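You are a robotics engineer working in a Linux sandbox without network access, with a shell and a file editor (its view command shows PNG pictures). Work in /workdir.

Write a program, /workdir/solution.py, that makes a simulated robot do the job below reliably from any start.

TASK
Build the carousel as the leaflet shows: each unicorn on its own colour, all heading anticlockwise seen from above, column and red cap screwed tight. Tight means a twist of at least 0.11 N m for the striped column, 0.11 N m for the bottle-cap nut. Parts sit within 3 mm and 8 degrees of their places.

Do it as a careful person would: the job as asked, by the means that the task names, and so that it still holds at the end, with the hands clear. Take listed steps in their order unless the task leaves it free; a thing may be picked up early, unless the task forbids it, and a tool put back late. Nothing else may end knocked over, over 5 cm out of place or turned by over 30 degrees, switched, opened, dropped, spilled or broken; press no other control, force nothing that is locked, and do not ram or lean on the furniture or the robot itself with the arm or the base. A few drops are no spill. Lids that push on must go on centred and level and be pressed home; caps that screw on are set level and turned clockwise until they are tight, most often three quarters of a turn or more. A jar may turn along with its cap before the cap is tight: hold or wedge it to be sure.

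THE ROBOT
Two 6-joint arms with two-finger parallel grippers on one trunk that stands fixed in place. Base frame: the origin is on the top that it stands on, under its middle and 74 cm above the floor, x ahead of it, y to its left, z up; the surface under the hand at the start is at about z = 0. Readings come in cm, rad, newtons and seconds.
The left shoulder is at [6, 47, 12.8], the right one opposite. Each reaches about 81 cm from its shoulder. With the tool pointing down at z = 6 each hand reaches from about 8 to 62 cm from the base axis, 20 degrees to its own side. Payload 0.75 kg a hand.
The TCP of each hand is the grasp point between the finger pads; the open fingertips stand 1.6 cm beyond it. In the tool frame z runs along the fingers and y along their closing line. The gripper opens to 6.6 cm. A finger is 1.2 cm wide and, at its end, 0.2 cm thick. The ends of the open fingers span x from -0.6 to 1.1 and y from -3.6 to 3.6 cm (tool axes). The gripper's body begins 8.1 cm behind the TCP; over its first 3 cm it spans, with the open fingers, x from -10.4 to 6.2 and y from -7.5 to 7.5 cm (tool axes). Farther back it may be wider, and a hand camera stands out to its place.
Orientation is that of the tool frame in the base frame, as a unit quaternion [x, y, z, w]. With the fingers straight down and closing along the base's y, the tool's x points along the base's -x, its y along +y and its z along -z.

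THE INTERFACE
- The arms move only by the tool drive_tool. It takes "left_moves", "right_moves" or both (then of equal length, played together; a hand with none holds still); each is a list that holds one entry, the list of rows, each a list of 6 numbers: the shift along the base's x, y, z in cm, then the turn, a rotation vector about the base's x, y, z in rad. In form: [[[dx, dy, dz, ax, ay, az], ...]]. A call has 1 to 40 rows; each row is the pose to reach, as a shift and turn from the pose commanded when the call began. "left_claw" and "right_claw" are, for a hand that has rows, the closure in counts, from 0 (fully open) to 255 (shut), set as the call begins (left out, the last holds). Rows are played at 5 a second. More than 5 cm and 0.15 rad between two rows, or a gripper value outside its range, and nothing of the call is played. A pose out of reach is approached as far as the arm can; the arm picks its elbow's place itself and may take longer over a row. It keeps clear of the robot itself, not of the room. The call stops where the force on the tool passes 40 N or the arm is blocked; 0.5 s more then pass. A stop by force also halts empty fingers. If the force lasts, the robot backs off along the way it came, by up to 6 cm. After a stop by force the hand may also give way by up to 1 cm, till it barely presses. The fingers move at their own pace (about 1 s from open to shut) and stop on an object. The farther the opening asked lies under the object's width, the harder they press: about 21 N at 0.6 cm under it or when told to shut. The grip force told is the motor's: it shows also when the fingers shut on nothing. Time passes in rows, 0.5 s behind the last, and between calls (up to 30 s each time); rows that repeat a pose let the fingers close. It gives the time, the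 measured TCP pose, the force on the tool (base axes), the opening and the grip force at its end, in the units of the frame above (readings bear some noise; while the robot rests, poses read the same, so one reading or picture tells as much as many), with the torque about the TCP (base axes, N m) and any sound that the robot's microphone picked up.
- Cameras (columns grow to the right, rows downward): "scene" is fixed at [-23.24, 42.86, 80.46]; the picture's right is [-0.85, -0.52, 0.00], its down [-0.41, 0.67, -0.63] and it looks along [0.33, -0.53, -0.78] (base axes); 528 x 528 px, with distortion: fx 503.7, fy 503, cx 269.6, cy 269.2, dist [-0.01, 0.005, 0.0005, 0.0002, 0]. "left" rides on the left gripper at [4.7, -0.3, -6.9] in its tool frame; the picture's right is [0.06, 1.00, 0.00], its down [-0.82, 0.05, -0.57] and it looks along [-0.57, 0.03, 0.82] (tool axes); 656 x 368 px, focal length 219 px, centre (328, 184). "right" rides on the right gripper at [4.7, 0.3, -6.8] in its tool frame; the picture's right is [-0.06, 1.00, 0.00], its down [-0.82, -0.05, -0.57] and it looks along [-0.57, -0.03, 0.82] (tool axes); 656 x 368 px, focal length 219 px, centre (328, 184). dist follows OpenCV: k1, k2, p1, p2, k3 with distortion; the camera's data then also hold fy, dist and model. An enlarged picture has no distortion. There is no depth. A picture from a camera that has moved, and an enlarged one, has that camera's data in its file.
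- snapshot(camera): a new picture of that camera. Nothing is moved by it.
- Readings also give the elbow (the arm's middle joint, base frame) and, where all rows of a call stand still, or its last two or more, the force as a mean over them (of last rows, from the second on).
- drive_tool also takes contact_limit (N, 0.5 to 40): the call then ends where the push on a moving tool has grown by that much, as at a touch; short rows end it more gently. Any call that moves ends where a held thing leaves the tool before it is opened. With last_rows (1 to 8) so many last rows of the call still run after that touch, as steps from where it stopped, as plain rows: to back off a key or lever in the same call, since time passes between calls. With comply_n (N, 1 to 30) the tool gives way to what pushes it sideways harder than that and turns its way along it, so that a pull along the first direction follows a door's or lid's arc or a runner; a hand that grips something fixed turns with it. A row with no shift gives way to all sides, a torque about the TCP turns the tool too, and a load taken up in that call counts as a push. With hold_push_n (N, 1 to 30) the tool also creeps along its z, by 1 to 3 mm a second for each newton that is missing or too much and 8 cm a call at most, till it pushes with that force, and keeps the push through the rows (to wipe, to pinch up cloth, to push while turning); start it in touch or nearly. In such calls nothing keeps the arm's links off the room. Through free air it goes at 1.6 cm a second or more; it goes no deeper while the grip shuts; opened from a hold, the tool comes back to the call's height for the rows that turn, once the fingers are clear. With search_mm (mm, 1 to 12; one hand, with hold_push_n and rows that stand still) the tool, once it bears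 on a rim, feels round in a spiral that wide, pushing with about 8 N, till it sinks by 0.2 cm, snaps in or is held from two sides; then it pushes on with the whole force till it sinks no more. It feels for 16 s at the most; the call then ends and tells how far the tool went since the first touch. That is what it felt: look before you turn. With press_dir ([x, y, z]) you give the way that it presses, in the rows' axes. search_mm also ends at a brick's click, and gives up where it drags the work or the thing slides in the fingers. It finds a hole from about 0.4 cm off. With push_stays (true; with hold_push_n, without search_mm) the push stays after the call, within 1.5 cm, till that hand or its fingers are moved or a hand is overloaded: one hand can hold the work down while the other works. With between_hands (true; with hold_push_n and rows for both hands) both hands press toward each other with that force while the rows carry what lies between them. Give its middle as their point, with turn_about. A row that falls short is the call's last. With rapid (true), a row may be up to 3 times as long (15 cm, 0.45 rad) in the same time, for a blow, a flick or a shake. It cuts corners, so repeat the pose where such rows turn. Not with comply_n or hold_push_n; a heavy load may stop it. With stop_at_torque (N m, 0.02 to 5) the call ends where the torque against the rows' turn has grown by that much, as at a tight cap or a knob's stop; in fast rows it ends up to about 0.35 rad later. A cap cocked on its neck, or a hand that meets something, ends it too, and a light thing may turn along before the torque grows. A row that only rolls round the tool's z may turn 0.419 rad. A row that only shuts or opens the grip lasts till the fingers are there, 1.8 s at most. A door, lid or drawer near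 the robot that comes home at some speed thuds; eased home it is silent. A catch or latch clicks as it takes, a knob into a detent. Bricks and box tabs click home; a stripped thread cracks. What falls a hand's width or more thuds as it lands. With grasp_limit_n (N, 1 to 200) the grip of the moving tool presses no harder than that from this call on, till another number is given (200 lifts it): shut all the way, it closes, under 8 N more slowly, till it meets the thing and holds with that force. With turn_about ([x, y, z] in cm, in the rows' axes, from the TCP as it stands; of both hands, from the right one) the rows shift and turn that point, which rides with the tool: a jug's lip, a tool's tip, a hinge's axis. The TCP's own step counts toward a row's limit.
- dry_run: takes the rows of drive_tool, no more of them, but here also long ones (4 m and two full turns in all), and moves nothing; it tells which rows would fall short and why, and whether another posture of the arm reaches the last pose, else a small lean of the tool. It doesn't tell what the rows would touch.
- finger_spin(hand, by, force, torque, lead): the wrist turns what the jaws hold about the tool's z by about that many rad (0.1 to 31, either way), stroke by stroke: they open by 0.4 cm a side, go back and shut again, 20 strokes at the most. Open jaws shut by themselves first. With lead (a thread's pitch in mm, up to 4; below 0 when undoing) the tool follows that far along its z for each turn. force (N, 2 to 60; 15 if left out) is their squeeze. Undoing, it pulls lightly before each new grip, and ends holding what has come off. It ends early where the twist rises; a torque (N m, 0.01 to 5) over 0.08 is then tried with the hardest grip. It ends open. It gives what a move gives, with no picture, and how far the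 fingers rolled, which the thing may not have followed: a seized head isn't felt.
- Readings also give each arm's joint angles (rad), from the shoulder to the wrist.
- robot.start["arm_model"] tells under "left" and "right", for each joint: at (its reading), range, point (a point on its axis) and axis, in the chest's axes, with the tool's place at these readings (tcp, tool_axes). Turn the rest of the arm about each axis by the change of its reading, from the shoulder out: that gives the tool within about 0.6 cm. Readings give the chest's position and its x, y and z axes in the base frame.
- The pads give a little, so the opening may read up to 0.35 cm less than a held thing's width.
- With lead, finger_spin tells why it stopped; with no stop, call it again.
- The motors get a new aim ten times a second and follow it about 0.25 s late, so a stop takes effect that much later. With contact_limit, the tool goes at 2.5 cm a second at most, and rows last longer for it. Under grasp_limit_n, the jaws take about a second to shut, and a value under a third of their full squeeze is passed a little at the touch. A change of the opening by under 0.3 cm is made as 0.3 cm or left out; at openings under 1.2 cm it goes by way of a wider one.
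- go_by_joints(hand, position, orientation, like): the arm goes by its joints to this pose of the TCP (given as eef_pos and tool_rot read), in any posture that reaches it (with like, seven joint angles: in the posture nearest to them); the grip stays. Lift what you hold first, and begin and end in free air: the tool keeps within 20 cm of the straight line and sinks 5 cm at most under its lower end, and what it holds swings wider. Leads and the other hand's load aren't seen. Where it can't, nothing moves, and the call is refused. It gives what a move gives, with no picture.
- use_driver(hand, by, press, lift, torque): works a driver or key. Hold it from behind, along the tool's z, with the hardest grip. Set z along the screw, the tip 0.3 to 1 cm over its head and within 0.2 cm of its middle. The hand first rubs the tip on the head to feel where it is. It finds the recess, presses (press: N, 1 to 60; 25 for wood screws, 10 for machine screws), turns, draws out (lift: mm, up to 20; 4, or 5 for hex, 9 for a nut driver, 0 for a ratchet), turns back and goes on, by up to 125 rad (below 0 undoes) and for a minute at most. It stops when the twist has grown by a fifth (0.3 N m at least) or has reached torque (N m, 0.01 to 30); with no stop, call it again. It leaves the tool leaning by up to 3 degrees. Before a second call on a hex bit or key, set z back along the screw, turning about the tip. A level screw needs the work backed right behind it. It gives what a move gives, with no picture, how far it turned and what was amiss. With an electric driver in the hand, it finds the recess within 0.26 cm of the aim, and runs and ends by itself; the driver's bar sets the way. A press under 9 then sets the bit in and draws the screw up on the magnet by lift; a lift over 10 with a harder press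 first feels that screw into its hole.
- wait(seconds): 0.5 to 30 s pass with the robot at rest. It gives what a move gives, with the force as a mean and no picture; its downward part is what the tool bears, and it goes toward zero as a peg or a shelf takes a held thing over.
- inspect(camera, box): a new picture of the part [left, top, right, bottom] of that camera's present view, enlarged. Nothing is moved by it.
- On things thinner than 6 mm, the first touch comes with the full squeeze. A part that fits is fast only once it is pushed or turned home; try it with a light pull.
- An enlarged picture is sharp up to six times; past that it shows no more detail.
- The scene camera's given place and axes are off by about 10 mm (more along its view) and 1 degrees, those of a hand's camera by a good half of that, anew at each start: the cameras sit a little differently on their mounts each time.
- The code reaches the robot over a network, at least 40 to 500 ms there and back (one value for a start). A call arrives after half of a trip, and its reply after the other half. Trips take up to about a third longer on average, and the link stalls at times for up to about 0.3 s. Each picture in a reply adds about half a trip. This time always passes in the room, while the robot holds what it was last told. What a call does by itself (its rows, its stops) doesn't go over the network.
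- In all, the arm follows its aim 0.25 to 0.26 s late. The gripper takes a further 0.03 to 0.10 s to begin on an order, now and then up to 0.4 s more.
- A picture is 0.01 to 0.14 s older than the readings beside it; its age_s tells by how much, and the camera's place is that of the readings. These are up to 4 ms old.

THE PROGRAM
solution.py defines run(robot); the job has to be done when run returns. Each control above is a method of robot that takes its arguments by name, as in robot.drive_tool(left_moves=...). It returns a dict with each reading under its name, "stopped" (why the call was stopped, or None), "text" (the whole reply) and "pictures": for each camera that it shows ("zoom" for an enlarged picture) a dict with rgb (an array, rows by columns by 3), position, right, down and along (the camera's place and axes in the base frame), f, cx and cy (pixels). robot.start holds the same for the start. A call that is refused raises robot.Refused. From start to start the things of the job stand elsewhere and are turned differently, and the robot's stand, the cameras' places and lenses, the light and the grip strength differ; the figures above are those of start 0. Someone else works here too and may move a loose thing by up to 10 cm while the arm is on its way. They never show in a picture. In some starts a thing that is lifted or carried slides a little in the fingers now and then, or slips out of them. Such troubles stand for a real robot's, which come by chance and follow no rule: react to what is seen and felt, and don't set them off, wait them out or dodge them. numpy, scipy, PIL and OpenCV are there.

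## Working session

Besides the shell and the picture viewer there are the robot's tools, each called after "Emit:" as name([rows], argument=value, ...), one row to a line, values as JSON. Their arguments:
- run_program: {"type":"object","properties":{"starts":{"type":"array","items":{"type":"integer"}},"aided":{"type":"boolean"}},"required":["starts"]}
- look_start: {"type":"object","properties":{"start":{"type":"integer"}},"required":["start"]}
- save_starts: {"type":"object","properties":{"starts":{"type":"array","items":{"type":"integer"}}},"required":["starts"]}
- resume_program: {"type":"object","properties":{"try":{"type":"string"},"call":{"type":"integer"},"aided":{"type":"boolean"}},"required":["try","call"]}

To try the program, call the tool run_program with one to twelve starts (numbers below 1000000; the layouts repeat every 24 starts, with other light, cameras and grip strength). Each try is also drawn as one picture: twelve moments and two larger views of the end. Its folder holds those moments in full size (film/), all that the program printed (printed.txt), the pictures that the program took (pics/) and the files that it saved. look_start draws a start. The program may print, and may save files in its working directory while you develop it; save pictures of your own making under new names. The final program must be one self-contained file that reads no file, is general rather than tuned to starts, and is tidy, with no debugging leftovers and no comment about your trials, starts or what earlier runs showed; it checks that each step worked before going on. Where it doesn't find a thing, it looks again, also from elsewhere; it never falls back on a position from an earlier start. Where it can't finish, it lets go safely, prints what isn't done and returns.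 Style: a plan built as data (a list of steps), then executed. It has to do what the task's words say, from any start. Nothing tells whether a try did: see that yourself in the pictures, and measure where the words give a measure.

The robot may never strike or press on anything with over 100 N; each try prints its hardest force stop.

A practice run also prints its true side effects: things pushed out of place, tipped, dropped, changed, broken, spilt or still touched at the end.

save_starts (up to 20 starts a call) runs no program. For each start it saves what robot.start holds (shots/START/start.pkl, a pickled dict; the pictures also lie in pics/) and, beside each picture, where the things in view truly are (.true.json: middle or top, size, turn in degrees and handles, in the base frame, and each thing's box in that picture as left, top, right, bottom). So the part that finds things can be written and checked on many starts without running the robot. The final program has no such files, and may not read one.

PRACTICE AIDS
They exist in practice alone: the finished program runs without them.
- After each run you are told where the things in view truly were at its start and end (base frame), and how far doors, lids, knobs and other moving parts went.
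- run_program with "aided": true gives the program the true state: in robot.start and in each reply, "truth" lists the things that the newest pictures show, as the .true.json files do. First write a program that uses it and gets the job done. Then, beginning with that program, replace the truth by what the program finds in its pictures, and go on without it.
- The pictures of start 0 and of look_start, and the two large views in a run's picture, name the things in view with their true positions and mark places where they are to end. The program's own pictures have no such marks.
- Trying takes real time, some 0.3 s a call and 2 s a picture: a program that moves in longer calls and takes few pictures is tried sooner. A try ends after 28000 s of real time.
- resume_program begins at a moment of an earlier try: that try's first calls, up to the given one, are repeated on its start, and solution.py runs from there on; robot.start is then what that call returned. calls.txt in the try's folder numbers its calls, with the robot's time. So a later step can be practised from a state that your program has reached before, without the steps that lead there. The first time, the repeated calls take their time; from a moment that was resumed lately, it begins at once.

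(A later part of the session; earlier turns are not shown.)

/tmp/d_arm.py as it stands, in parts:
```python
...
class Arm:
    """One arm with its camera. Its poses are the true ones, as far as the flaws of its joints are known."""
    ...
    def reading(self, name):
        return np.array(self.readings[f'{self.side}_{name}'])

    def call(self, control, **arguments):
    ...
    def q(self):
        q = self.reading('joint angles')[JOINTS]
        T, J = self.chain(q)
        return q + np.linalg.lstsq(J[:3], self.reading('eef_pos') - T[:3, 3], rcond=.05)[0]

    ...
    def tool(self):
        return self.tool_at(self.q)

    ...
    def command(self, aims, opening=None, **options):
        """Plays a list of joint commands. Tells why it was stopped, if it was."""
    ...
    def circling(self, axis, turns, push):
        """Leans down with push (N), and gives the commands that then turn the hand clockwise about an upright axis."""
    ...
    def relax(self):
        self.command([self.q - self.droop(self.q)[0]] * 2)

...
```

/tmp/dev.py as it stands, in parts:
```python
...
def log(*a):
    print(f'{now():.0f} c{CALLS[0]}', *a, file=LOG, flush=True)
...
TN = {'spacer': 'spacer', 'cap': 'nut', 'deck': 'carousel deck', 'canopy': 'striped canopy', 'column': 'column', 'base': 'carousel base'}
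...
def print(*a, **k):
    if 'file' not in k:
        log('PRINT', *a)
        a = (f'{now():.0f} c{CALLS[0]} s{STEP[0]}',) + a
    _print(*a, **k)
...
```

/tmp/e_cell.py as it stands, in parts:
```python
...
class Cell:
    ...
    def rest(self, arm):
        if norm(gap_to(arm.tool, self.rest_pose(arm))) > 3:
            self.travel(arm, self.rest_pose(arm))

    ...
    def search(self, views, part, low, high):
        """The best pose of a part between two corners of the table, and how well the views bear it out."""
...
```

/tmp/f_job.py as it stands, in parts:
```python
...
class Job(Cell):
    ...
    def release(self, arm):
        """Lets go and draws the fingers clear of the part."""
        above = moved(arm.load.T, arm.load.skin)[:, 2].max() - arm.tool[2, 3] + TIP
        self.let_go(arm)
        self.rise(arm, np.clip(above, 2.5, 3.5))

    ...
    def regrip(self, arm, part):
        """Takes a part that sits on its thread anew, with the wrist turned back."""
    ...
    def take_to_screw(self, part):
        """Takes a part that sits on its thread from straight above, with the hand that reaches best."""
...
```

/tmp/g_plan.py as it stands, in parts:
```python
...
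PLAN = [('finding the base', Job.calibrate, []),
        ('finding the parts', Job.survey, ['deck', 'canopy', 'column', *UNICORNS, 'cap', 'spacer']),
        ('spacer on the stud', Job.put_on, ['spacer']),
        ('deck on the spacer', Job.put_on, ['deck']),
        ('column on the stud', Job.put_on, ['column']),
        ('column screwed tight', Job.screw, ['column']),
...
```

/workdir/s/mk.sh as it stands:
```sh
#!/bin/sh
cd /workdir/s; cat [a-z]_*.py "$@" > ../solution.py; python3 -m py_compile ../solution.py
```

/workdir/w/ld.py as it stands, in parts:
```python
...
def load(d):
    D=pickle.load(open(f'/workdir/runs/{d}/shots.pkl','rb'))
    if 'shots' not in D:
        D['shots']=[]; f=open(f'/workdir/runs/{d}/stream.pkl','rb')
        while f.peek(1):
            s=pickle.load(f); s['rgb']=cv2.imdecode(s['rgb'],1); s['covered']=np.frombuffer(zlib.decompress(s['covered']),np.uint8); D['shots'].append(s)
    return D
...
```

Emit:
run_program(starts=[128,131,132,134,138,139,140,141], aided=true)

```text
start 128: the program ran to its end; ended at 737 s after 410 calls; force stops 0; side effects: none; picture: runs/064_start128/film.png
truly, at the start (base frame, cm): carousel base middle [17.2, -5.9, 3.8], turned -168.0 degrees; wooden spacer middle [0.3, 12.9, 1.3], turned 92.0 degrees; carousel deck middle [0.9, -29.8, 1.6], turned 51.0 degrees; pink carousel unicorn middle [9.3, 23.7, 4.2], turned -89.0 degrees; yellow carousel unicorn middle [3.3, 23.6, 4.2], turned -89.0 degrees; green carousel unicorn middle [15.3, 23.8, 4.2], turned -89.0 degrees; blue carousel unicorn middle [9.4, 14.7, 4.2], turned -89.0 degrees; purple carousel unicorn middle [15.4, 14.8, 4.2], turned -89.0 degrees; striped canopy middle [25.4, -35.1, 2.8], turned -23.0 degrees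; striped column middle [23.5, 14.9, 6.8], turned 91.0 degrees; bottle-cap nut middle [23.6, 28.2, 1.3], turned 48.0 degrees; carousel leaflet middle [43.1, 2.2, 13.3], turned -87.0 degrees; canopy board middle [13.5, -25.5, 0.3], turned -90.0 degrees; rider board middle [14.0, 19.3, 1.1], turned -89.0 degrees
truly, at the end (base frame, cm): carousel base middle [17.0, -5.9, 3.8], turned -168.0 degrees; carousel deck middle [17.1, -5.9, 5.4], turned 60.0 degrees; pink carousel unicorn middle [9.3, 23.7, 4.2], turned -89.0 degrees; yellow carousel unicorn middle [3.3, 23.6, 4.2], turned -89.0 degrees; green carousel unicorn middle [15.3, 23.9, 4.2], turned -89.0 degrees; blue carousel unicorn middle [9.5, 14.8, 4.2], turned -89.0 degrees; purple carousel unicorn middle [15.5, 14.9, 4.2], turned -89.0 degrees; striped canopy middle [17.0, -5.8, 15.6], turned 35.0 degrees; striped column middle [17.0, -5.9, 12.7], turned 121.0 degrees; bottle-cap nut middle [17.0, -5.9, 18.7], turned 111.0 degrees; canopy board middle [13.5, -25.5, 0.3], turned -90.0 degrees; rider board middle [13.9, 19.3, 1.1], turned -89.0 degrees; carousel leaflet middle [43.1, 2.2, 13.3], turned -87.0 degrees
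737 c410 s10 The carousel is built.
737 c410 s10 wall 856 peak MB 169

start 131: the program ran to its end; ended at 789 s after 429 calls; force stops 0; side effects: none; picture: runs/064_start131/film.png
truly, at the start (base frame, cm): carousel base middle [18.6, -2.9, 3.8], turned -25.0 degrees; wooden spacer middle [3.7, 16.3, 1.3], turned 130.0 degrees; carousel deck middle [3.0, -24.3, 1.6], turned -92.0 degrees; pink carousel unicorn middle [7.9, 24.0, 4.2], turned -90.0 degrees; yellow carousel unicorn middle [1.9, 24.0, 4.2], turned -90.0 degrees; green carousel unicorn middle [13.9, 24.0, 4.2], turned -90.0 degrees; blue carousel unicorn middle [7.9, 15.0, 4.2], turned -90.0 degrees; purple carousel unicorn middle [13.9, 15.0, 4.2], turned -90.0 degrees; striped canopy middle [22.5, -28.5, 3.0], turned 85.0 degrees; striped column middle [22.0, 15.0, 6.8], turned 90.0 degrees; bottle-cap nut middle [14.9, 31.8, 0.7], turned -66.0 degrees; carousel leaflet middle [44.7, 8.3, 13.3], turned -81.0 degrees; rider board middle [12.5, 19.5, 1.1], turned -90.0 degrees; canopy board middle [13.8, -27.7, 0.3], turned -95.0 degrees
truly, at the end (base frame, cm): carousel base middle [18.4, -2.7, 3.8], turned -27.0 degrees; carousel deck middle [18.3, -2.8, 5.4], turned -91.0 degrees; pink carousel unicorn middle [7.9, 24.1, 4.2], turned -90.0 degrees; yellow carousel unicorn middle [1.9, 24.0, 4.2], turned -90.0 degrees; green carousel unicorn middle [13.9, 24.1, 4.2], turned -90.0 degrees; blue carousel unicorn middle [7.9, 15.1, 4.2], turned -90.0 degrees; purple carousel unicorn middle [13.9, 15.1, 4.2], turned -90.0 degrees; striped canopy middle [18.4, -2.8, 15.6], turned 54.0 degrees; striped column middle [18.4, -2.7, 12.7], turned 88.0 degrees; bottle-cap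 nut middle [18.4, -2.7, 18.7], turned 134.0 degrees; canopy board middle [13.8, -27.7, 0.3], turned -95.0 degrees; rider board middle [12.4, 19.6, 1.1], turned -90.0 degrees; carousel leaflet middle [44.7, 8.3, 13.3], turned -81.0 degrees
789 c429 s10 The carousel is built.
789 c429 s10 wall 912 peak MB 170

start 132: the program ran to its end; ended at 1004 s after 481 calls; force stops 0; side effects: none; picture: runs/064_start132/film.png
truly, at the start (base frame, cm): carousel base middle [20.0, -0.4, 3.8], turned -85.0 degrees; wooden spacer middle [2.5, 18.7, 1.3], turned -38.0 degrees; carousel deck middle [6.0, -28.9, 1.6], turned -3.0 degrees; pink carousel unicorn middle [9.7, 25.8, 4.2], turned -86.0 degrees; yellow carousel unicorn middle [3.8, 25.4, 4.2], turned -86.0 degrees; green carousel unicorn middle [15.7, 26.2, 4.2], turned -86.0 degrees; blue carousel unicorn middle [10.3, 16.8, 4.2], turned -86.0 degrees; purple carousel unicorn middle [16.3, 17.2, 4.2], turned -86.0 degrees; striped canopy middle [22.3, -21.5, 3.0], turned 89.0 degrees; striped column middle [24.4, 17.7, 6.8], turned 94.0 degrees; bottle-cap nut middle [19.9, 27.6, 1.3], turned 0.0 degrees; carousel leaflet middle [42.6, -3.1, 13.3], turned -90.0 degrees; rider board middle [14.6, 21.6, 1.1], turned -86.0 degrees; canopy board middle [13.5, -21.4, 0.3], turned -91.0 degrees
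truly, at the end (base frame, cm): carousel base middle [20.0, -0.7, 3.8], turned -88.0 degrees; carousel deck middle [20.1, -0.7, 5.4], turned -3.0 degrees; pink carousel unicorn middle [9.7, 25.8, 4.2], turned -86.0 degrees; yellow carousel unicorn middle [3.7, 25.4, 4.2], turned -86.0 degrees; green carousel unicorn middle [15.7, 26.2, 4.2], turned -86.0 degrees; blue carousel unicorn middle [10.3, 16.8, 4.2], turned -86.0 degrees; purple carousel unicorn middle [16.3, 17.2, 4.2], turned -86.0 degrees; striped canopy middle [20.0, -0.6, 15.6], turned 130.0 degrees; striped column middle [20.0, -0.7, 12.7], turned 93.0 degrees; bottle-cap nut middle [20.0, -0.7, 18.7], turned 103.0 degrees; rider board middle [14.6, 21.6, 1.1], turned -86.0 degrees; canopy board middle [13.5, -21.4, 0.3], turned -91.0 degrees; carousel leaflet middle [42.6, -3.1, 13.3], turned -90.0 degrees
1003 c481 s10 The carousel is built.
1003 c481 s10 wall 1147 peak MB 183

start 134: the program ran to its end; ended at 770 s after 428 calls; force stops 0; side effects: none; picture: runs/064_start134/film.png
truly, at the start (base frame, cm): carousel base middle [19.8, -4.8, 3.8], turned 116.0 degrees; wooden spacer middle [21.6, 9.9, 1.0], turned 61.0 degrees; carousel deck middle [2.0, -29.0, 1.6], turned 25.0 degrees; pink carousel unicorn middle [7.9, 24.0, 4.2], turned -90.0 degrees; yellow carousel unicorn middle [1.9, 24.0, 4.2], turned -90.0 degrees; green carousel unicorn middle [13.9, 24.0, 4.2], turned -90.0 degrees; blue carousel unicorn middle [7.9, 15.0, 4.2], turned -90.0 degrees; purple carousel unicorn middle [13.9, 15.0, 4.2], turned -90.0 degrees; striped canopy middle [26.4, -33.3, 2.8], turned 174.0 degrees; striped column middle [22.0, 15.0, 6.8], turned 90.0 degrees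; bottle-cap nut middle [13.8, 33.2, 0.7], turned -87.0 degrees; carousel leaflet middle [42.8, 0.8, 13.3], turned -89.0 degrees; rider board middle [12.5, 19.5, 1.1], turned -90.0 degrees; canopy board middle [13.5, -25.5, 0.3], turned -90.0 degrees
truly, at the end (base frame, cm): carousel base middle [19.7, -4.8, 3.8], turned 115.0 degrees; carousel deck middle [19.8, -4.8, 5.4], turned 28.0 degrees; pink carousel unicorn middle [7.9, 24.1, 4.2], turned -90.0 degrees; yellow carousel unicorn middle [1.9, 24.0, 4.2], turned -90.0 degrees; green carousel unicorn middle [13.9, 24.1, 4.2], turned -90.0 degrees; blue carousel unicorn middle [7.9, 15.1, 4.2], turned -90.0 degrees; purple carousel unicorn middle [13.9, 15.1, 4.2], turned -90.0 degrees; striped canopy middle [19.7, -4.9, 15.6], turned -147.0 degrees; striped column middle [19.7, -4.8, 12.7], turned 128.0 degrees; bottle-cap nut middle [19.7, -4.8, 18.7], turned -50.0 degrees; canopy board middle [13.5, -25.5, 0.3], turned -90.0 degrees; rider board middle [12.5, 19.6, 1.1], turned -90.0 degrees; carousel leaflet middle [42.8, 0.8, 13.3], turned -89.0 degrees
770 c428 s10 The carousel is built.
770 c428 s10 wall 899 peak MB 170

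start 138: the program ran to its end; ended at 731 s after 412 calls; force stops 0; side effects: none; picture: runs/064_start138/film.png
truly, at the start (base frame, cm): carousel base middle [17.9, -0.5, 3.8], turned 178.0 degrees; wooden spacer middle [3.2, 12.2, 1.3], turned -171.0 degrees; carousel deck middle [3.0, -19.5, 1.6], turned -167.0 degrees; pink carousel unicorn middle [6.9, 23.3, 4.2], turned -91.0 degrees; yellow carousel unicorn middle [0.9, 23.5, 4.2], turned -91.0 degrees; green carousel unicorn middle [12.9, 23.2, 4.2], turned -91.0 degrees; blue carousel unicorn middle [6.7, 14.3, 4.2], turned -91.0 degrees; purple carousel unicorn middle [12.7, 14.2, 4.2], turned -91.0 degrees; striped canopy middle [21.1, -25.0, 3.0], turned 91.0 degrees; striped column middle [20.7, 14.0, 6.8], turned 89.0 degrees; bottle-cap nut middle [14.2, 32.5, 0.7], turned 153.0 degrees; carousel leaflet middle [46.8, 2.5, 13.3], turned -75.0 degrees; rider board middle [11.3, 18.7, 1.1], turned -91.0 degrees; canopy board middle [12.3, -25.2, 0.3], turned -89.0 degrees
truly, at the end (base frame, cm): carousel base middle [17.8, -0.4, 3.8], turned 177.0 degrees; carousel deck middle [17.7, -0.4, 5.4], turned 164.0 degrees; pink carousel unicorn middle [6.9, 23.3, 4.2], turned -91.0 degrees; yellow carousel unicorn middle [0.9, 23.5, 4.2], turned -91.0 degrees; green carousel unicorn middle [12.8, 23.2, 4.2], turned -91.0 degrees; blue carousel unicorn middle [6.6, 14.3, 4.2], turned -91.0 degrees; purple carousel unicorn middle [12.6, 14.2, 4.2], turned -91.0 degrees; striped canopy middle [17.8, -0.5, 15.6], turned 105.0 degrees; striped column middle [17.8, -0.4, 12.7], turned 87.0 degrees; bottle-cap nut middle [17.8, -0.4, 18.7], turned -23.0 degrees; canopy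 board middle [12.3, -25.2, 0.3], turned -89.0 degrees; rider board middle [11.3, 18.7, 1.1], turned -91.0 degrees; carousel leaflet middle [46.8, 2.5, 13.3], turned -75.0 degrees
731 c412 s10 The carousel is built.
731 c412 s10 wall 841 peak MB 169

start 139: the program ran to its end; ended at 814 s after 409 calls; force stops 0; side effects: none; picture: runs/064_start139/film.png
truly, at the start (base frame, cm): carousel base middle [16.6, -2.6, 3.8], turned -7.0 degrees; wooden spacer middle [2.5, 18.1, 1.3], turned -129.0 degrees; carousel deck middle [1.5, -28.6, 1.6], turned -144.0 degrees; pink carousel unicorn middle [9.8, 24.3, 4.2], turned -91.0 degrees; yellow carousel unicorn middle [3.8, 24.4, 4.2], turned -91.0 degrees; green carousel unicorn middle [15.8, 24.3, 4.2], turned -91.0 degrees; blue carousel unicorn middle [9.7, 15.3, 4.2], turned -91.0 degrees; purple carousel unicorn middle [15.7, 15.3, 4.2], turned -91.0 degrees; striped canopy middle [23.8, -33.4, 2.9], turned -92.0 degrees; striped column middle [23.8, 15.2, 6.8], turned 89.0 degrees; bottle-cap nut middle [14.3, 32.0, 0.7], turned 81.0 degrees; carousel leaflet middle [45.7, 3.5, 13.3], turned -86.0 degrees; rider board middle [14.3, 19.8, 1.1], turned -91.0 degrees; canopy board middle [13.2, -26.7, 0.3], turned -90.0 degrees
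truly, at the end (base frame, cm): carousel base middle [16.6, -2.6, 3.8], turned -8.0 degrees; carousel deck middle [16.6, -2.5, 5.4], turned 150.0 degrees; pink carousel unicorn middle [9.9, 24.4, 4.2], turned -91.0 degrees; yellow carousel unicorn middle [3.9, 24.5, 4.2], turned -91.0 degrees; green carousel unicorn middle [15.9, 24.3, 4.2], turned -91.0 degrees; blue carousel unicorn middle [9.6, 15.4, 4.2], turned -91.0 degrees; purple carousel unicorn middle [15.6, 15.3, 4.2], turned -91.0 degrees; striped canopy middle [16.6, -2.6, 15.6], turned -17.0 degrees; striped column middle [16.6, -2.6, 12.7], turned 73.0 degrees; bottle-cap nut middle [16.6, -2.6, 18.7], turned -122.0 degrees; canopy board middle [13.2, -26.7, 0.3], turned -90.0 degrees; rider board middle [14.3, 19.8, 1.1], turned -91.0 degrees; carousel leaflet middle [45.7, 3.5, 13.3], turned -86.0 degrees
814 c409 s10 The carousel is built.
814 c409 s10 wall 930 peak MB 170

start 140: the program ran to its end; ended at 939 s after 485 calls; force stops 0; side effects: none; picture: runs/064_start140/film.png
truly, at the start (base frame, cm): carousel base middle [18.0, -1.6, 3.8], turned 169.0 degrees; wooden spacer middle [23.5, 16.0, 1.3], turned -106.0 degrees; carousel deck middle [0.5, -24.1, 1.6], turned -176.0 degrees; pink carousel unicorn middle [6.9, 27.1, 4.2], turned -101.0 degrees; yellow carousel unicorn middle [1.0, 28.2, 4.2], turned -101.0 degrees; green carousel unicorn middle [12.8, 26.0, 4.2], turned -101.0 degrees; blue carousel unicorn middle [5.3, 18.3, 4.2], turned -101.0 degrees; purple carousel unicorn middle [11.2, 17.2, 4.2], turned -101.0 degrees; striped canopy middle [19.0, -30.5, 3.0], turned 112.0 degrees; striped column middle [19.1, 15.7, 6.8], turned 79.0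 degrees; bottle-cap nut middle [19.0, 27.4, 1.3], turned 63.0 degrees; carousel leaflet middle [46.0, -3.3, 13.3], turned -100.0 degrees; canopy board middle [12.1, -24.2, 0.3], turned -84.0 degrees; rider board middle [10.6, 21.9, 1.1], turned -101.0 degrees
truly, at the end (base frame, cm): carousel base middle [17.5, -0.9, 3.8], turned 166.0 degrees; carousel deck middle [17.5, -0.8, 5.4], turned 175.0 degrees; pink carousel unicorn middle [6.9, 27.2, 4.2], turned -101.0 degrees; yellow carousel unicorn middle [1.0, 28.3, 4.2], turned -101.0 degrees; green carousel unicorn middle [12.8, 26.1, 4.2], turned -101.0 degrees; blue carousel unicorn middle [5.2, 18.3, 4.2], turned -101.0 degrees; purple carousel unicorn middle [11.1, 17.2, 4.2], turned -101.0 degrees; striped canopy middle [17.5, -0.9, 15.6], turned 166.0 degrees; bottle-cap nut middle [17.5, -0.9, 18.7], turned -177.0 degrees; canopy board middle [12.1, -24.2, 0.3], turned -84.0 degrees; rider board middle [10.6, 21.9, 1.1], turned -101.0 degrees; carousel leaflet middle [46.0, -3.3, 13.3], turned -100.0 degrees
840 c418 s8 Trouble: the cap slipped out of the left hand.
939 c485 s10 The carousel is built.
939 c485 s10 wall 1091 peak MB 170

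start 141: the program ran to its end; ended at 731 s after 417 calls; force stops 0; side effects: none; picture: runs/064_start141/film.png
truly, at the start (base frame, cm): carousel base middle [16.5, -3.1, 3.8], turned -113.0 degrees; wooden spacer middle [2.5, 20.0, 1.3], turned 81.0 degrees; carousel deck middle [2.4, -27.2, 1.6], turned -158.0 degrees; pink carousel unicorn middle [9.8, 27.9, 4.2], turned -99.0 degrees; yellow carousel unicorn middle [3.8, 28.9, 4.2], turned -99.0 degrees; green carousel unicorn middle [15.7, 27.0, 4.2], turned -99.0 degrees; blue carousel unicorn middle [8.4, 19.0, 4.2], turned -99.0 degrees; purple carousel unicorn middle [14.3, 18.1, 4.2], turned -99.0 degrees; striped canopy middle [23.5, -34.3, 2.8], turned -98.0 degrees; striped column middle [22.3, 16.9, 6.8], turned 81.0 degrees; bottle-cap nut middle [22.1, 28.0, 1.3], turned 106.0 degrees; carousel leaflet middle [43.3, -10.8, 13.3], turned -90.0 degrees; rider board middle [13.6, 22.8, 1.1], turned -99.0 degrees; canopy board middle [12.1, -25.6, 0.3], turned -96.0 degrees
truly, at the end (base frame, cm): carousel base middle [16.0, -2.1, 3.8], turned -114.0 degrees; carousel deck middle [16.0, -2.1, 5.4], turned 150.0 degrees; pink carousel unicorn middle [9.7, 28.1, 4.2], turned -99.0 degrees; yellow carousel unicorn middle [3.8, 29.0, 4.2], turned -99.0 degrees; green carousel unicorn middle [15.6, 27.2, 4.2], turned -99.0 degrees; blue carousel unicorn middle [8.4, 19.2, 4.2], turned -99.0 degrees; purple carousel unicorn middle [14.3, 18.3, 4.2], turned -98.0 degrees; striped canopy middle [15.9, -2.1, 15.6], turned -73.0 degrees; striped column middle [16.0, -2.1, 12.7], turned 80.0 degrees; bottle-cap nut middle [16.0, -2.1, 18.7], turned -130.0 degrees; rider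 board middle [13.5, 23.0, 1.1], turned -99.0 degrees; canopy board middle [12.1, -25.6, 0.3], turned -96.0 degrees; carousel leaflet middle [43.3, -10.8, 13.3], turned -90.0 degrees
731 c417 s10 The carousel is built.
731 c417 s10 wall 834 peak MB 171
```

```bash
cd /workdir; cat > w/t32.py <<'EOF'
import glob,re,sys
for d in sorted(glob.glob(f'/workdir/runs/{sys.argv[1]}_*')):
    out=[];cur=None
    for l in open(d+'/log.txt'):
        m=re.match(r'\d+ c\d+ W (\w+) (.*)',l)
        if not m: continue
        n,r=m.groups(); key='nut' if n=='cap' else 'col'
        y=re.search(key+r' (\S+)',r)[1]; b=re.search(r'car (\S+)',r)[1]; c=re.search(r'col (\S+)',r)[1]
        f=lambda s: s[:-2] if s.endswith('.0') else s
        if n!=cur: out.append(f'\n  {n}:'); cur=n
        if r.startswith('spun'): out.append(f'S{r[5]}{f(y)}/{f(b)}'+(f'/{f(c)}' if n=='cap' else ''))
        elif r.startswith('relaxed'): out.append(f'R{f(y)}/{f(b)}'+(f'/{f(c)}' if n=='cap' else '')+' |')
        else: out.append(f'{r.split()[0].replace("0.",".")}:{f(y)}'+('*' if 'NORMAL' in r else ''))
    print(d[-3:],' '.join(out))
EOF
python w/t32.py 064
```

```text
128 
  column: SF-63/-168 SF-21/-168 SF23/-168 SF68/-168 ST124/-167 .25:122 .19:122 .17:122 .12:122 .15:122 .15:122 .21:122 .29:122* .35:122 .24:122 .25:122 .20:122 .14:122 .21:122 .26:122 .28:122 .32:122 .25:122 .23:122 .22:122 .17:122 .20:122 .28:122 .36:122 .37:122 .35:122 .26:122 .17:122 .18:122 .20:122 .27:121 .30:121 .41:121 R121/-168 | 
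  cap: SF-25/-168/121 SF17/-168/121 SF56/-168/121 ST112/-168/121 .34:111 .29:111* .11:111 .14:111 .16:111 .23:111 .44:111 .61:111 R111/-168/121 |
131 
  column: SF-57/-25 SF-19/-25 SF25/-25 SF69/-25 SF114/-25 ST100/-24 .25:99 .28:97* .22:97 .18:97 .16:97 .11:97 .07:97 .20:97 .22:96 .26:95 .23:92 .32:91 .18:91 .21:91 .18:91 .08:91 .14:91 .23:91 .24:91 .32:91 .24:91 .23:91 .25:91 .17:91 .19:91 .24:90 .23:90 .28:90 .29:90 .26:90 .23:90 .19:90 .16:90 R90/-25 | 
  cap: SF-10/-25/90 SF28/-25/89 SF76/-25/90 ST139/-26/88 .09:136 .28:135 .19:135 .20:135 .16:135 .15:135 .11:135 .19:135 .31:135 .46:135* .51:134 R134/-27/88 |
132 
  column: SF-57/-85 SF-13/-85 SF31/-85 SF76/-85 SF121/-85 ST108/-85 .24:108 .14:106 .20:104 .17:102 .18:102 .10:102 .11:102 .16:102 .21:102 .25:101* .28:98 .20:96 .28:96 .27:96 .20:96 .20:96 .12:96 .14:96 .21:96 .25:96 .28:96 .30:96 .22:96 .26:96 .17:96 .20:96 .27:96 .32:96 .29:96 .31:96 .29:96 .23:96 .21:96 R96/-86 | 
  cap: SF-26/-86/96 SF17/-86/95 SF56/-86/95 SF108/-86/95 ST110/-86/97 .06:108 .10:106 .21:105 .22:105* .14:105 .06:105 .11:105 .27:105 .40:104 .52:104 .38:104 .31:104 .29:104 .30:104 .22:104 .17:104 .20:104 .12:104 .31:104 .31:104 .45:104 .39:104 .40:104 .35:104 .32:104 .26:104 .21:103 .22:103 .19:103 .27:103 .36:103 .43:103 .40:103 R103/-88/93 |
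134 
  column: SF-62/116 SF-17/116 SF28/116 SF73/116 ST129/116 .09:129 .15:129 .10:129 -.01:129 .07:129 .18:129 .22:129 .30:129* .21:129 .16:129 .12:128 .07:129 .11:128 .17:128 .27:128 .28:128 .24:128 .20:128 .16:128 .12:128 .09:128 .19:128 .32:128 .30:128 .30:128 .21:128 .14:128 .07:128 .20:128 .25:128 .32:128 .25:128 .24:128 R128/115 | 
  cap: SF-165/116/128 SF-131/116/128 SF-95/115/128 SF-44/115/128 ST-39/115/128 .01:-42 .05:-45 .04:-48 .06:-49 .25:-50 .20:-50 .14:-50 .10:-50 .10:-50 .31:-50 .43:-50* .54:-50 R-50/115/128 |
138 
  column: SF-57/179 SF-18/178 SF25/178 SF70/179 SF115/179 ST102/179 .20:99 .23:97 .22:94* .24:91 .33:89 .29:89 .24:89 .17:89 .16:89 .13:89 .17:89 .31:89 .34:89 .33:89 .25:89 .19:89 .24:89 .12:89 .24:89 .32:89 .35:89 .33:89 .26:89 .20:89 .20:89 .17:89 .22:89 .37:89 .40:89 .28:89 .30:89 .20:89 .19:89 R89/179 | 
  cap: SF-165/179/89 SF-124/179/89 SF-84/179/89 ST-19/177/87 .03:-20 .03:-23 .22:-23 .41:-23* .61:-23 .59:-23 R-23/177/87 |
139 
  column: SF-63/-7 SF-24/-7 SF19/-7 SF64/-7 SF110/-7 ST88/-7 .15:88 .17:88 .22:85 .21:83* .25:81 .22:79 .25:76 .31:74 .31:74 .25:74 .22:74 .16:74 .07:74 .12:74 .23:74 .32:74 .28:74 .27:74 .20:74 .16:74 .13:74 .16:74 .26:74 .31:74 .35:74 .28:74 .22:74 .17:74 .14:74 .17:74 .28:74 .36:74 .29:73 R73/-8 | 
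  cap: SF101/-8/74 SF140/-8/73 SF179/-8/73 ST-119/-7/74 .00:-121 .06:-122 .19:-122 .27:-122 .28:-122* .49:-122 .55:-122 R-122/-8/73 |
140 
  column: SF-70/169 SF-26/170 SF18/169 SF63/170 SF107/170 ST94/170 .22:92 .22:89* .21:87 .23:87 .17:87 .16:87 .16:86 .09:86 .16:86 .22:86 .22:84 .25:82 .24:80 .25:79 .22:79 .19:79 .09:79 .09:79 .14:79 .18:79 .28:79 .25:79 .25:79 .20:79 .24:79 .11:79 .21:79 .24:79 .31:79 .28:78 .27:78 .27:78 .20:78 R78/169 | 
  cap: SF44/169/79 SF76/169/79 SF105/169/79 ST-169/169/79 .06:-175 .36:-175 .39:-175* .43:-175 .36:-175 .17:-176 .20:-176 .29:-176 .33:-177 .31:-177 .32:-177 .20:-177 .15:-177 .07:-177 .13:-177 .26:-177 ST-174/167/79 .22:-175 .32:-176* .51:-177 .33:-177 .20:-177 .31:-177 .24:-177 .20:-177 .16:-177 .14:-177 .02:-177 .19:-177 .33:-177 .43:-177 .43:-177 R-177/166/76 |
141 
  column: SF-66/-114 SF-21/-114 SF23/-113 SF68/-113 SF113/-113 ST94/-113 .13:94 .18:92 .17:91 .26:88 .22:86* .25:83 .27:81 .27:81 .28:81 .22:81 .10:81 .09:81 .14:81 .28:81 .28:81 .31:81 .28:81 .24:81 .16:81 .13:81 .20:81 .29:81 .34:81 .33:81 .31:81 .23:81 .20:81 .18:81 .26:81 .26:80 .41:80 .39:80 .31:80 R80/-114 | 
  cap: SF85/-114/80 SF125/-114/80 SF171/-114/80 ST-125/-114/82 .15:-127 .28:-129 .35:-129* .28:-129 .21:-129 .15:-129 .03:-129 .24:-129 .38:-129 .54:-130 .63:-130 R-130/-114/80 |
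```

```bash
cd /workdir/w; cat > x_undo.py <<'EOF'

def yaws(arm):
    seen = {}
    for cam in (arm.side, 'scene'):
        for x in arm.call('snapshot', camera=cam)['truth']:
            seen[x['name']] = x
        if all(any(n in k for k in seen) for n in ('carousel base', 'column', TN[arm.load.name])):
            break
    g = lambda n: next((x for k, x in seen.items() if n in k), None)
    return ' '.join(f"{n[:3]} {x['yaw']} z{x['centre'][2]}" if x else f'{n[:3]} - -' for n in ('nut', 'column', 'carousel base') for x in [g(n)] if n != 'nut' or arm.load.name == 'cap')
def undo(c, parts):
    part = c.part = parts[0]
    arm = c.take_to_screw(part)
    arm.wind_back = lambda: arm.command([np.r_[arm.aim[:5], 0]])
    c.regrip(arm, part)
    del arm.wind_back
    for aim in arm.circling(part.place * [1, 1, 0], -np.r_[np.arange(0, .3, .015), np.arange(.3, 1.0, .04)], 10):
        arm.command([aim] * 2)
        log('W', part.name, f"{arm.reading('wrist_torque') @ arm.tool[:3, 2]:.2f} q {np.degrees(arm.q[5]):.1f}", yaws(arm))
    arm.relax()
    log('W', part.name, 'relaxed', yaws(arm))
    c.release(arm)
    c.rest(arm)
PLAN[:] = [q for p in PLAN if 'unicorn' not in p[0] for q in ([p, ('undo', undo, p[2]), p][:3 if 'column' in p[0] else 2] if 'screwed' in p[0] else [p])]
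_wr = Arm.wring
def _wring(self, *a):
    r = _wr(self, *a)
    log('W', self.load.name, 'relaxed', yaws(self))
    return r
Arm.wring = _wring
EOF
cd ../s; ./mk.sh dev.py ../w/x_undo.py
```

```text
(no output)
```

Emit:
run_program(starts=[132,134,138,139,140,141], aided=true)

```text
start 132: the program ran to its end; ended at 1162 s after 570 calls; force stops 0; side effects: none; picture: runs/065_start132/film.png
truly, at the start (base frame, cm): carousel base middle [20.0, -0.4, 3.8], turned -85.0 degrees; wooden spacer middle [2.5, 18.7, 1.3], turned -38.0 degrees; carousel deck middle [6.0, -28.9, 1.6], turned -3.0 degrees; pink carousel unicorn middle [9.7, 25.8, 4.2], turned -86.0 degrees; yellow carousel unicorn middle [3.8, 25.4, 4.2], turned -86.0 degrees; green carousel unicorn middle [15.7, 26.2, 4.2], turned -86.0 degrees; blue carousel unicorn middle [10.3, 16.8, 4.2], turned -86.0 degrees; purple carousel unicorn middle [16.3, 17.2, 4.2], turned -86.0 degrees; striped canopy middle [22.3, -21.5, 3.0], turned 89.0 degrees; striped column middle [24.4, 17.7, 6.8], turned 94.0 degrees; bottle-cap nut middle [19.9, 27.6, 1.3], turned 0.0 degrees; carousel leaflet middle [42.6, -3.1, 13.3], turned -90.0 degrees; rider board middle [14.6, 21.6, 1.1], turned -86.0 degrees; canopy board middle [13.5, -21.4, 0.3], turned -91.0 degrees
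truly, at the end (base frame, cm): carousel base middle [19.9, -0.9, 3.8], turned -84.0 degrees; carousel deck middle [20.0, -1.0, 5.4], turned -14.0 degrees; pink carousel unicorn middle [9.7, 25.8, 4.2], turned -86.0 degrees; yellow carousel unicorn middle [3.7, 25.5, 4.2], turned -86.0 degrees; green carousel unicorn middle [15.7, 26.2, 4.2], turned -86.0 degrees; blue carousel unicorn middle [10.3, 16.9, 4.2], turned -86.0 degrees; purple carousel unicorn middle [16.3, 17.3, 4.2], turned -86.0 degrees; striped canopy middle [20.0, -0.9, 15.6], turned 146.0 degrees; striped column middle [19.9, -0.9, 12.7], turned 94.0 degrees; bottle-cap nut middle [19.9, -0.9, 18.7], turned 170.0 degrees; canopy board middle [13.5, -21.4, 0.3], turned -91.0 degrees; rider board middle [14.5, 21.7, 1.1], turned -86.0 degrees; carousel leaflet middle [42.6, -3.1, 13.3], turned -90.0 degrees
1162 c570 s13 The carousel is built.
1162 c570 s13 wall 1302 peak MB 169

start 134: the program ran to its end; ended at 928 s after 561 calls; force stops 0; side effects: none; picture: runs/065_start134/film.png
truly, at the start (base frame, cm): carousel base middle [19.8, -4.8, 3.8], turned 116.0 degrees; wooden spacer middle [21.6, 9.9, 1.0], turned 61.0 degrees; carousel deck middle [2.0, -29.0, 1.6], turned 25.0 degrees; pink carousel unicorn middle [7.9, 24.0, 4.2], turned -90.0 degrees; yellow carousel unicorn middle [1.9, 24.0, 4.2], turned -90.0 degrees; green carousel unicorn middle [13.9, 24.0, 4.2], turned -90.0 degrees; blue carousel unicorn middle [7.9, 15.0, 4.2], turned -90.0 degrees; purple carousel unicorn middle [13.9, 15.0, 4.2], turned -90.0 degrees; striped canopy middle [26.4, -33.3, 2.8], turned 174.0 degrees; striped column middle [22.0, 15.0, 6.8], turned 90.0 degrees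; bottle-cap nut middle [13.8, 33.2, 0.7], turned -87.0 degrees; carousel leaflet middle [42.8, 0.8, 13.3], turned -89.0 degrees; rider board middle [12.5, 19.5, 1.1], turned -90.0 degrees; canopy board middle [13.5, -25.5, 0.3], turned -90.0 degrees
truly, at the end (base frame, cm): carousel base middle [19.6, -5.2, 3.8], turned 116.0 degrees; carousel deck middle [19.7, -5.2, 5.4], turned -1.0 degrees; pink carousel unicorn middle [7.9, 24.1, 4.2], turned -90.0 degrees; yellow carousel unicorn middle [1.9, 24.0, 4.2], turned -90.0 degrees; green carousel unicorn middle [13.8, 24.1, 4.2], turned -90.0 degrees; blue carousel unicorn middle [7.9, 15.1, 4.2], turned -90.0 degrees; purple carousel unicorn middle [13.9, 15.1, 4.2], turned -90.0 degrees; striped canopy middle [19.7, -5.3, 15.6], turned -150.0 degrees; striped column middle [19.6, -5.2, 12.7], turned 129.0 degrees; bottle-cap nut middle [19.6, -5.2, 18.7], turned -33.0 degrees; canopy board middle [13.5, -25.5, 0.3], turned -90.0 degrees; rider board middle [12.5, 19.6, 1.1], turned -90.0 degrees; carousel leaflet middle [42.8, 0.8, 13.3], turned -89.0 degrees
928 c561 s13 The carousel is built.
928 c561 s13 wall 1080 peak MB 169

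start 138: the program ran to its end; ended at 913 s after 567 calls; force stops 0; side effects: none; picture: runs/065_start138/film.png
truly, at the start (base frame, cm): carousel base middle [17.9, -0.5, 3.8], turned 178.0 degrees; wooden spacer middle [3.2, 12.2, 1.3], turned -171.0 degrees; carousel deck middle [3.0, -19.5, 1.6], turned -167.0 degrees; pink carousel unicorn middle [6.9, 23.3, 4.2], turned -91.0 degrees; yellow carousel unicorn middle [0.9, 23.5, 4.2], turned -91.0 degrees; green carousel unicorn middle [12.9, 23.2, 4.2], turned -91.0 degrees; blue carousel unicorn middle [6.7, 14.3, 4.2], turned -91.0 degrees; purple carousel unicorn middle [12.7, 14.2, 4.2], turned -91.0 degrees; striped canopy middle [21.1, -25.0, 3.0], turned 91.0 degrees; striped column middle [20.7, 14.0, 6.8], turned 89.0 degrees; bottle-cap nut middle [14.2, 32.5, 0.7], turned 153.0 degrees; carousel leaflet middle [46.8, 2.5, 13.3], turned -75.0 degrees; rider board middle [11.3, 18.7, 1.1], turned -91.0 degrees; canopy board middle [12.3, -25.2, 0.3], turned -89.0 degrees
truly, at the end (base frame, cm): carousel base middle [17.9, 0.1, 3.8], turned -180.0 degrees; carousel deck middle [17.8, 0.0, 5.4], turned -162.0 degrees; pink carousel unicorn middle [6.9, 23.3, 4.2], turned -91.0 degrees; yellow carousel unicorn middle [0.9, 23.5, 4.2], turned -91.0 degrees; green carousel unicorn middle [12.9, 23.2, 4.2], turned -91.0 degrees; blue carousel unicorn middle [6.6, 14.3, 4.2], turned -91.0 degrees; purple carousel unicorn middle [12.6, 14.2, 4.2], turned -91.0 degrees; striped canopy middle [17.9, 0.1, 15.6], turned 154.0 degrees; bottle-cap nut middle [17.9, 0.1, 18.8], turned -48.0 degrees; canopy board middle [12.3, -25.2, 0.3], turned -89.0 degrees; rider board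 middle [11.3, 18.7, 1.1], turned -91.0 degrees; carousel leaflet middle [46.8, 2.5, 13.3], turned -75.0 degrees
913 c567 s13 The carousel is built.
913 c567 s13 wall 1018 peak MB 170

start 139: the program ran to its end; ended at 995 s after 551 calls; force stops 0; side effects: none; picture: runs/065_start139/film.png
truly, at the start (base frame, cm): carousel base middle [16.6, -2.6, 3.8], turned -7.0 degrees; wooden spacer middle [2.5, 18.1, 1.3], turned -129.0 degrees; carousel deck middle [1.5, -28.6, 1.6], turned -144.0 degrees; pink carousel unicorn middle [9.8, 24.3, 4.2], turned -91.0 degrees; yellow carousel unicorn middle [3.8, 24.4, 4.2], turned -91.0 degrees; green carousel unicorn middle [15.8, 24.3, 4.2], turned -91.0 degrees; blue carousel unicorn middle [9.7, 15.3, 4.2], turned -91.0 degrees; purple carousel unicorn middle [15.7, 15.3, 4.2], turned -91.0 degrees; striped canopy middle [23.8, -33.4, 2.9], turned -92.0 degrees; striped column middle [23.8, 15.2, 6.8], turned 89.0 degrees; bottle-cap nut middle [14.3, 32.0, 0.7], turned 81.0 degrees; carousel leaflet middle [45.7, 3.5, 13.3], turned -86.0 degrees; rider board middle [14.3, 19.8, 1.1], turned -91.0 degrees; canopy board middle [13.2, -26.7, 0.3], turned -90.0 degrees
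truly, at the end (base frame, cm): carousel base middle [16.5, -2.2, 3.8], turned -7.0 degrees; carousel deck middle [16.5, -2.2, 5.4], turned 151.0 degrees; pink carousel unicorn middle [9.8, 24.4, 4.2], turned -91.0 degrees; yellow carousel unicorn middle [3.8, 24.5, 4.2], turned -91.0 degrees; green carousel unicorn middle [15.8, 24.4, 4.2], turned -91.0 degrees; blue carousel unicorn middle [9.7, 15.4, 4.2], turned -91.0 degrees; purple carousel unicorn middle [15.7, 15.4, 4.2], turned -91.0 degrees; striped canopy middle [16.6, -2.1, 15.6], turned -21.0 degrees; striped column middle [16.5, -2.2, 12.7], turned 91.0 degrees; bottle-cap nut middle [16.5, -2.2, 18.7], turned -35.0 degrees; canopy board middle [13.2, -26.7, 0.3], turned -90.0 degrees; rider board middle [14.3, 19.9, 1.1], turned -91.0 degrees; carousel leaflet middle [45.7, 3.5, 13.3], turned -86.0 degrees
995 c551 s13 The carousel is built.
995 c551 s13 wall 1135 peak MB 170

start 140: the program ran to its end; ended at 1101 s after 579 calls; force stops 0; side effects: none; picture: runs/065_start140/film.png
truly, at the start (base frame, cm): carousel base middle [18.0, -1.6, 3.8], turned 169.0 degrees; wooden spacer middle [23.5, 16.0, 1.3], turned -106.0 degrees; carousel deck middle [0.5, -24.1, 1.6], turned -176.0 degrees; pink carousel unicorn middle [6.9, 27.1, 4.2], turned -101.0 degrees; yellow carousel unicorn middle [1.0, 28.2, 4.2], turned -101.0 degrees; green carousel unicorn middle [12.8, 26.0, 4.2], turned -101.0 degrees; blue carousel unicorn middle [5.3, 18.3, 4.2], turned -101.0 degrees; purple carousel unicorn middle [11.2, 17.2, 4.2], turned -101.0 degrees; striped canopy middle [19.0, -30.5, 3.0], turned 112.0 degrees; striped column middle [19.1, 15.7, 6.8], turned 79.0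 degrees; bottle-cap nut middle [19.0, 27.4, 1.3], turned 63.0 degrees; carousel leaflet middle [46.0, -3.3, 13.3], turned -100.0 degrees; canopy board middle [12.1, -24.2, 0.3], turned -84.0 degrees; rider board middle [10.6, 21.9, 1.1], turned -101.0 degrees
truly, at the end (base frame, cm): carousel base middle [17.8, -1.2, 3.8], turned 169.0 degrees; carousel deck middle [17.7, -1.2, 5.4], turned 179.0 degrees; pink carousel unicorn middle [6.9, 27.3, 4.2], turned -100.0 degrees; yellow carousel unicorn middle [0.9, 28.3, 4.2], turned -100.0 degrees; green carousel unicorn middle [12.8, 26.2, 4.2], turned -100.0 degrees; blue carousel unicorn middle [5.2, 18.4, 4.2], turned -100.0 degrees; purple carousel unicorn middle [11.1, 17.3, 4.2], turned -100.0 degrees; striped canopy middle [17.8, -1.2, 15.6], turned 165.0 degrees; striped column middle [17.8, -1.2, 12.7], turned 86.0 degrees; bottle-cap nut middle [17.8, -1.2, 18.7], turned -103.0 degrees; canopy board middle [12.1, -24.2, 0.3], turned -84.0 degrees; rider board middle [10.6, 22.0, 1.1], turned -100.0 degrees; carousel leaflet middle [46.0, -3.3, 13.3], turned -100.0 degrees
1100 c579 s13 The carousel is built.
1100 c579 s13 wall 1260 peak MB 170

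start 141: the program ran to its end; ended at 928 s after 571 calls; force stops 0; side effects: none; picture: runs/065_start141/film.png
truly, at the start (base frame, cm): carousel base middle [16.5, -3.1, 3.8], turned -113.0 degrees; wooden spacer middle [2.5, 20.0, 1.3], turned 81.0 degrees; carousel deck middle [2.4, -27.2, 1.6], turned -158.0 degrees; pink carousel unicorn middle [9.8, 27.9, 4.2], turned -99.0 degrees; yellow carousel unicorn middle [3.8, 28.9, 4.2], turned -99.0 degrees; green carousel unicorn middle [15.7, 27.0, 4.2], turned -99.0 degrees; blue carousel unicorn middle [8.4, 19.0, 4.2], turned -99.0 degrees; purple carousel unicorn middle [14.3, 18.1, 4.2], turned -99.0 degrees; striped canopy middle [23.5, -34.3, 2.8], turned -98.0 degrees; striped column middle [22.3, 16.9, 6.8], turned 81.0 degrees; bottle-cap nut middle [22.1, 28.0, 1.3], turned 106.0 degrees; carousel leaflet middle [43.3, -10.8, 13.3], turned -90.0 degrees; rider board middle [13.6, 22.8, 1.1], turned -99.0 degrees; canopy board middle [12.1, -25.6, 0.3], turned -96.0 degrees
truly, at the end (base frame, cm): carousel base middle [16.6, -1.7, 3.8], turned -112.0 degrees; carousel deck middle [16.6, -1.8, 5.4], turned -178.0 degrees; pink carousel unicorn middle [9.7, 28.1, 4.2], turned -99.0 degrees; yellow carousel unicorn middle [3.7, 29.0, 4.2], turned -98.0 degrees; green carousel unicorn middle [15.6, 27.2, 4.2], turned -99.0 degrees; blue carousel unicorn middle [8.3, 19.2, 4.2], turned -98.0 degrees; purple carousel unicorn middle [14.3, 18.3, 4.2], turned -98.0 degrees; striped canopy middle [16.6, -1.8, 15.6], turned -75.0 degrees; striped column middle [16.6, -1.7, 12.7], turned 85.0 degrees; bottle-cap nut middle [16.6, -1.7, 18.7], turned -62.0 degrees; rider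 board middle [13.5, 23.0, 1.1], turned -98.0 degrees; canopy board middle [12.1, -25.6, 0.3], turned -96.0 degrees; carousel leaflet middle [43.3, -10.8, 13.3], turned -90.0 degrees
928 c571 s13 The carousel is built.
928 c571 s13 wall 1063 peak MB 170
```

```bash
cd /workdir; python w/t32.py 065; grep -h " wring " runs/065*/log.txt | cut -d' ' -f4- | sed 's/, -\?[0-9]\.[0-9]*)//g; s/[(,]//g' | cut -c1-120
```

```text
132 
  column: R96/-85 | .17:96 .19:96 .22:96 .19:96 .19:96 .24:96 .11:96 .11:96 .12:96 .17:96 .12:96 .15:96 .19:96 .18:96 .24:96 .23:97 .27:97 .21:98 .25:98 .22:98 .24:101 .27:103 .18:105 .17:107 .16:110 .13:112 .14:114 .09:117 .08:119 .04:121 .10:124 .06:126 .06:128 .08:131 .06:133 .10:135 .05:138 R138/-84 | R102/-84 | 
  cap: R106/-84/94 | .08:107 .10:108 .04:108 .06:109 .04:112 .04:113 .04:116 .07:117 .05:118 .07:119 .03:120 .03:121 .09:122 .06:123 .05:124 .04:124 .02:125 .07:127 .04:127 .03:129 .03:131 .05:133 .07:136 .04:138 .04:140 .02:142 .06:145 .03:147 .09:149 .03:152 .05:154 .05:157 .04:160 .03:163 .09:165 .03:168 .06:170 R170/-84/94 |
134 
  column: R129/116 | .21:129 .26:129 .29:129 .24:129 .26:130 .25:131 .27:132 .26:132 .28:133 .23:134 .26:135 .23:135 .19:136 .24:137 .23:138 .24:138 .22:140 .21:140 .23:141 .23:142 .16:145 .17:147 .16:150 .15:152 .07:154 .11:156 .04:159 .06:161 .10:163 .07:166 .12:168 .10:170 .07:173 .05:175 .07:178 .09:180 .09:-178 R-177/116 | R133/116 | 
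  cap: R-83/116/129 | .06:-82 .06:-82 .02:-81 .05:-80 .08:-79 .10:-79 .12:-78 .04:-77 .05:-76 .07:-76 .06:-75 .08:-74 .06:-73 .02:-72 .06:-72 .08:-71 .08:-70 .05:-70 .02:-70 .07:-68 .08:-66 .05:-65 .07:-63 .04:-61 .04:-59 .08:-57 .03:-55 .02:-53 .02:-51 .07:-48 .04:-45 .02:-43 .06:-41 .05:-39 .06:-37 .07:-35 .10:-33 R-33/116/129 |
138 
  column: R94/179 | .07:94 .18:94 .22:94 .23:94 .26:94 .21:95 .20:96 .22:96 .17:97 .20:98 .18:99 .21:99 .20:101 .18:101 .20:102 .16:103 .19:104 .18:105 .16:106 .15:106 .10:109 .10:111 .10:113 .08:116 .03:118 .03:121 .04:123 -.00:125 .07:127 .08:130 .03:132 .03:134 .01:137 .06:139 .02:141 .07:143 .03:146 R146/180 | R96/180 | 
  cap: R-101/180/89 | .23:-101 .21:-101 .23:-100 .25:-99 .26:-98 .28:-98 .26:-97 .24:-96 .20:-95 .25:-95 .24:-94 .23:-93 .24:-92 .24:-91 .21:-91 .18:-89 .21:-89 .23:-88 .17:-87 .14:-86 .17:-84 .16:-82 .13:-79 .09:-77 .09:-75 .06:-73 .09:-70 .10:-68 .11:-66 .03:-63 .03:-61 .07:-59 .07:-57 .06:-55 .05:-53 .11:-50 .08:-48 R-48/-180/142 |
139 
  column: R95/-7 | .04:95 .10:95 .14:95 .15:95 .17:95 .24:95 .27:95 .25:96 .22:97 .26:98 .26:98 .21:99 .24:100 .22:101 .19:101 .18:102 .16:103 .15:104 .19:105 .20:106 .17:108 .15:110 .11:113 .08:115 .05:118 .05:120 .10:122 .04:124 .06:127 .07:129 .08:131 .10:133 .02:136 .09:138 .06:141 .09:143 .14:145 R145/-6 | R95/-7 | 
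  cap: R-98/-7/89 | .06:-97 .04:-96 .04:-95 .08:-94 .06:-94 .05:-93 .12:-92 .05:-91 .10:-90 .04:-89 .11:-88 .03:-87 .08:-86 .03:-85 .03:-84 .06:-83 .06:-82 .10:-81 .03:-81 .11:-79 .09:-77 .07:-74 .07:-72 .11:-65 .11:-63 .08:-60 .07:-58 .11:-55 .12:-53 .13:-50 .05:-48 .07:-46 .07:-44 .08:-42 .10:-40 .05:-37 .02:-35 R-35/-7/91 |
140 
  column: R85/169 | .20:85 .20:85 .25:86 .20:87 .20:87 .19:89 .22:89 .18:90 .18:91 .15:92 .19:92 .14:94 .21:94 .15:95 .14:96 .16:97 .12:98 .12:99 .12:100 .13:100 .08:103 .10:105 .04:107 .05:110 .00:112 .10:115 .05:117 .07:119 .07:122 .05:124 .05:126 .08:129 .05:131 .07:133 .05:136 .02:138 .02:140 R140/170 | R85/170 | 
  cap: R-164/169/78 | .07:-163 .11:-162 .08:-162 .07:-161 .04:-160 .09:-159 .07:-158 .07:-154 .09:-153 .06:-152 .09:-151 .09:-150 .10:-149 .10:-148 .06:-146 .05:-145 .04:-144 .01:-142 .07:-141 .06:-140 .05:-138 .08:-135 .09:-133 .03:-131 .05:-128 .09:-126 .09:-124 .11:-122 .06:-120 .07:-119 .05:-116 .07:-114 .07:-111 .03:-109 .09:-107 .08:-104 .05:-103 R-103/169/86 |
141 
  column: R85/-112 | .22:86 .23:86 .28:87 .23:87 .22:88 .20:88 .23:88 .20:88 .20:88 .16:88 .16:88 .18:88 .06:88 .13:88 .17:88 .18:88 .16:88 .20:88 .20:88 .22:88 .24:90 .19:92 .24:94 .17:97 .16:99 .12:101 .11:104 .12:106 .07:108 .07:110 .08:113 .13:115 .09:118 .11:120 .07:122 .09:124 .11:126 R127/-112 | R89/-112 | 
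  cap: R-117/-112/82 | .07:-117 .11:-116 .06:-115 .04:-114 .07:-113 .05:-113 .04:-112 .08:-111 -.01:-108 .06:-108 .03:-107 .05:-106 .07:-106 .03:-105 .06:-104 .03:-103 .07:-103 .05:-101 .06:-101 -.00:-100 .02:-98 .07:-96 .05:-93 .01:-91 .02:-89 .04:-87 .05:-85 .05:-83 .02:-81 .03:-78 .04:-76 .08:-74 .07:-71 .07:-69 .04:-67 .05:-65 .07:-62 R-62/-112/85 |
0.25 [0.0 0.18 0.17 0.17 0.22 0.18 0.22 0.13 0.14 0.1 0.18 0.25 0.28 -0.01]
0.2 [-0.01 0.18 0.17 0.2 0.22 0.03]
0.21 [0.0 0.23 0.21 -0.07]
0.22 [0.01 0.09 0.04 0.05 0.14 0.19 0.22 0.26 0.04]
0.21 [0.0 0.11 0.24 0.19 0.14 0.1 0.15 0.15 0.27 0.21 0.03]
0.3 [0.01 0.06 0.3 0.4 0.01]
0.22 [0.03 0.19 0.22 0.24 0.0]
0.22 [0.02 0.23 0.22 -0.04]
0.35 [-0.0 0.19 0.2 0.35 0.36 0.02]
0.22 [0.07 0.23 0.22 0.02]
0.21 [0.0 0.23 0.2 0.11 0.15 0.1 0.19 0.21 0.27 0.01]
0.23 [-0.02 0.23 0.27 0.04]
0.2 [0.03 0.22 0.17 0.17 0.12 0.16 0.14 0.09 0.13 0.16 0.2 0.25 0.04]
0.24 [0.05 0.13 0.21 0.18 0.15 0.2 0.11 0.07 0.11 0.19 0.26 0.24 0.0]
0.36 [0.03 0.14 0.16 0.11 0.07 0.1 0.18 0.36 0.46 0.13]
0.21 [-0.06 0.13 0.21 0.18 0.21 0.24 0.01]
0.23 [-0.04 0.16 0.26 0.23 0.03]
0.4 [0.05 0.07 0.11 0.4 0.65 0.03]
```

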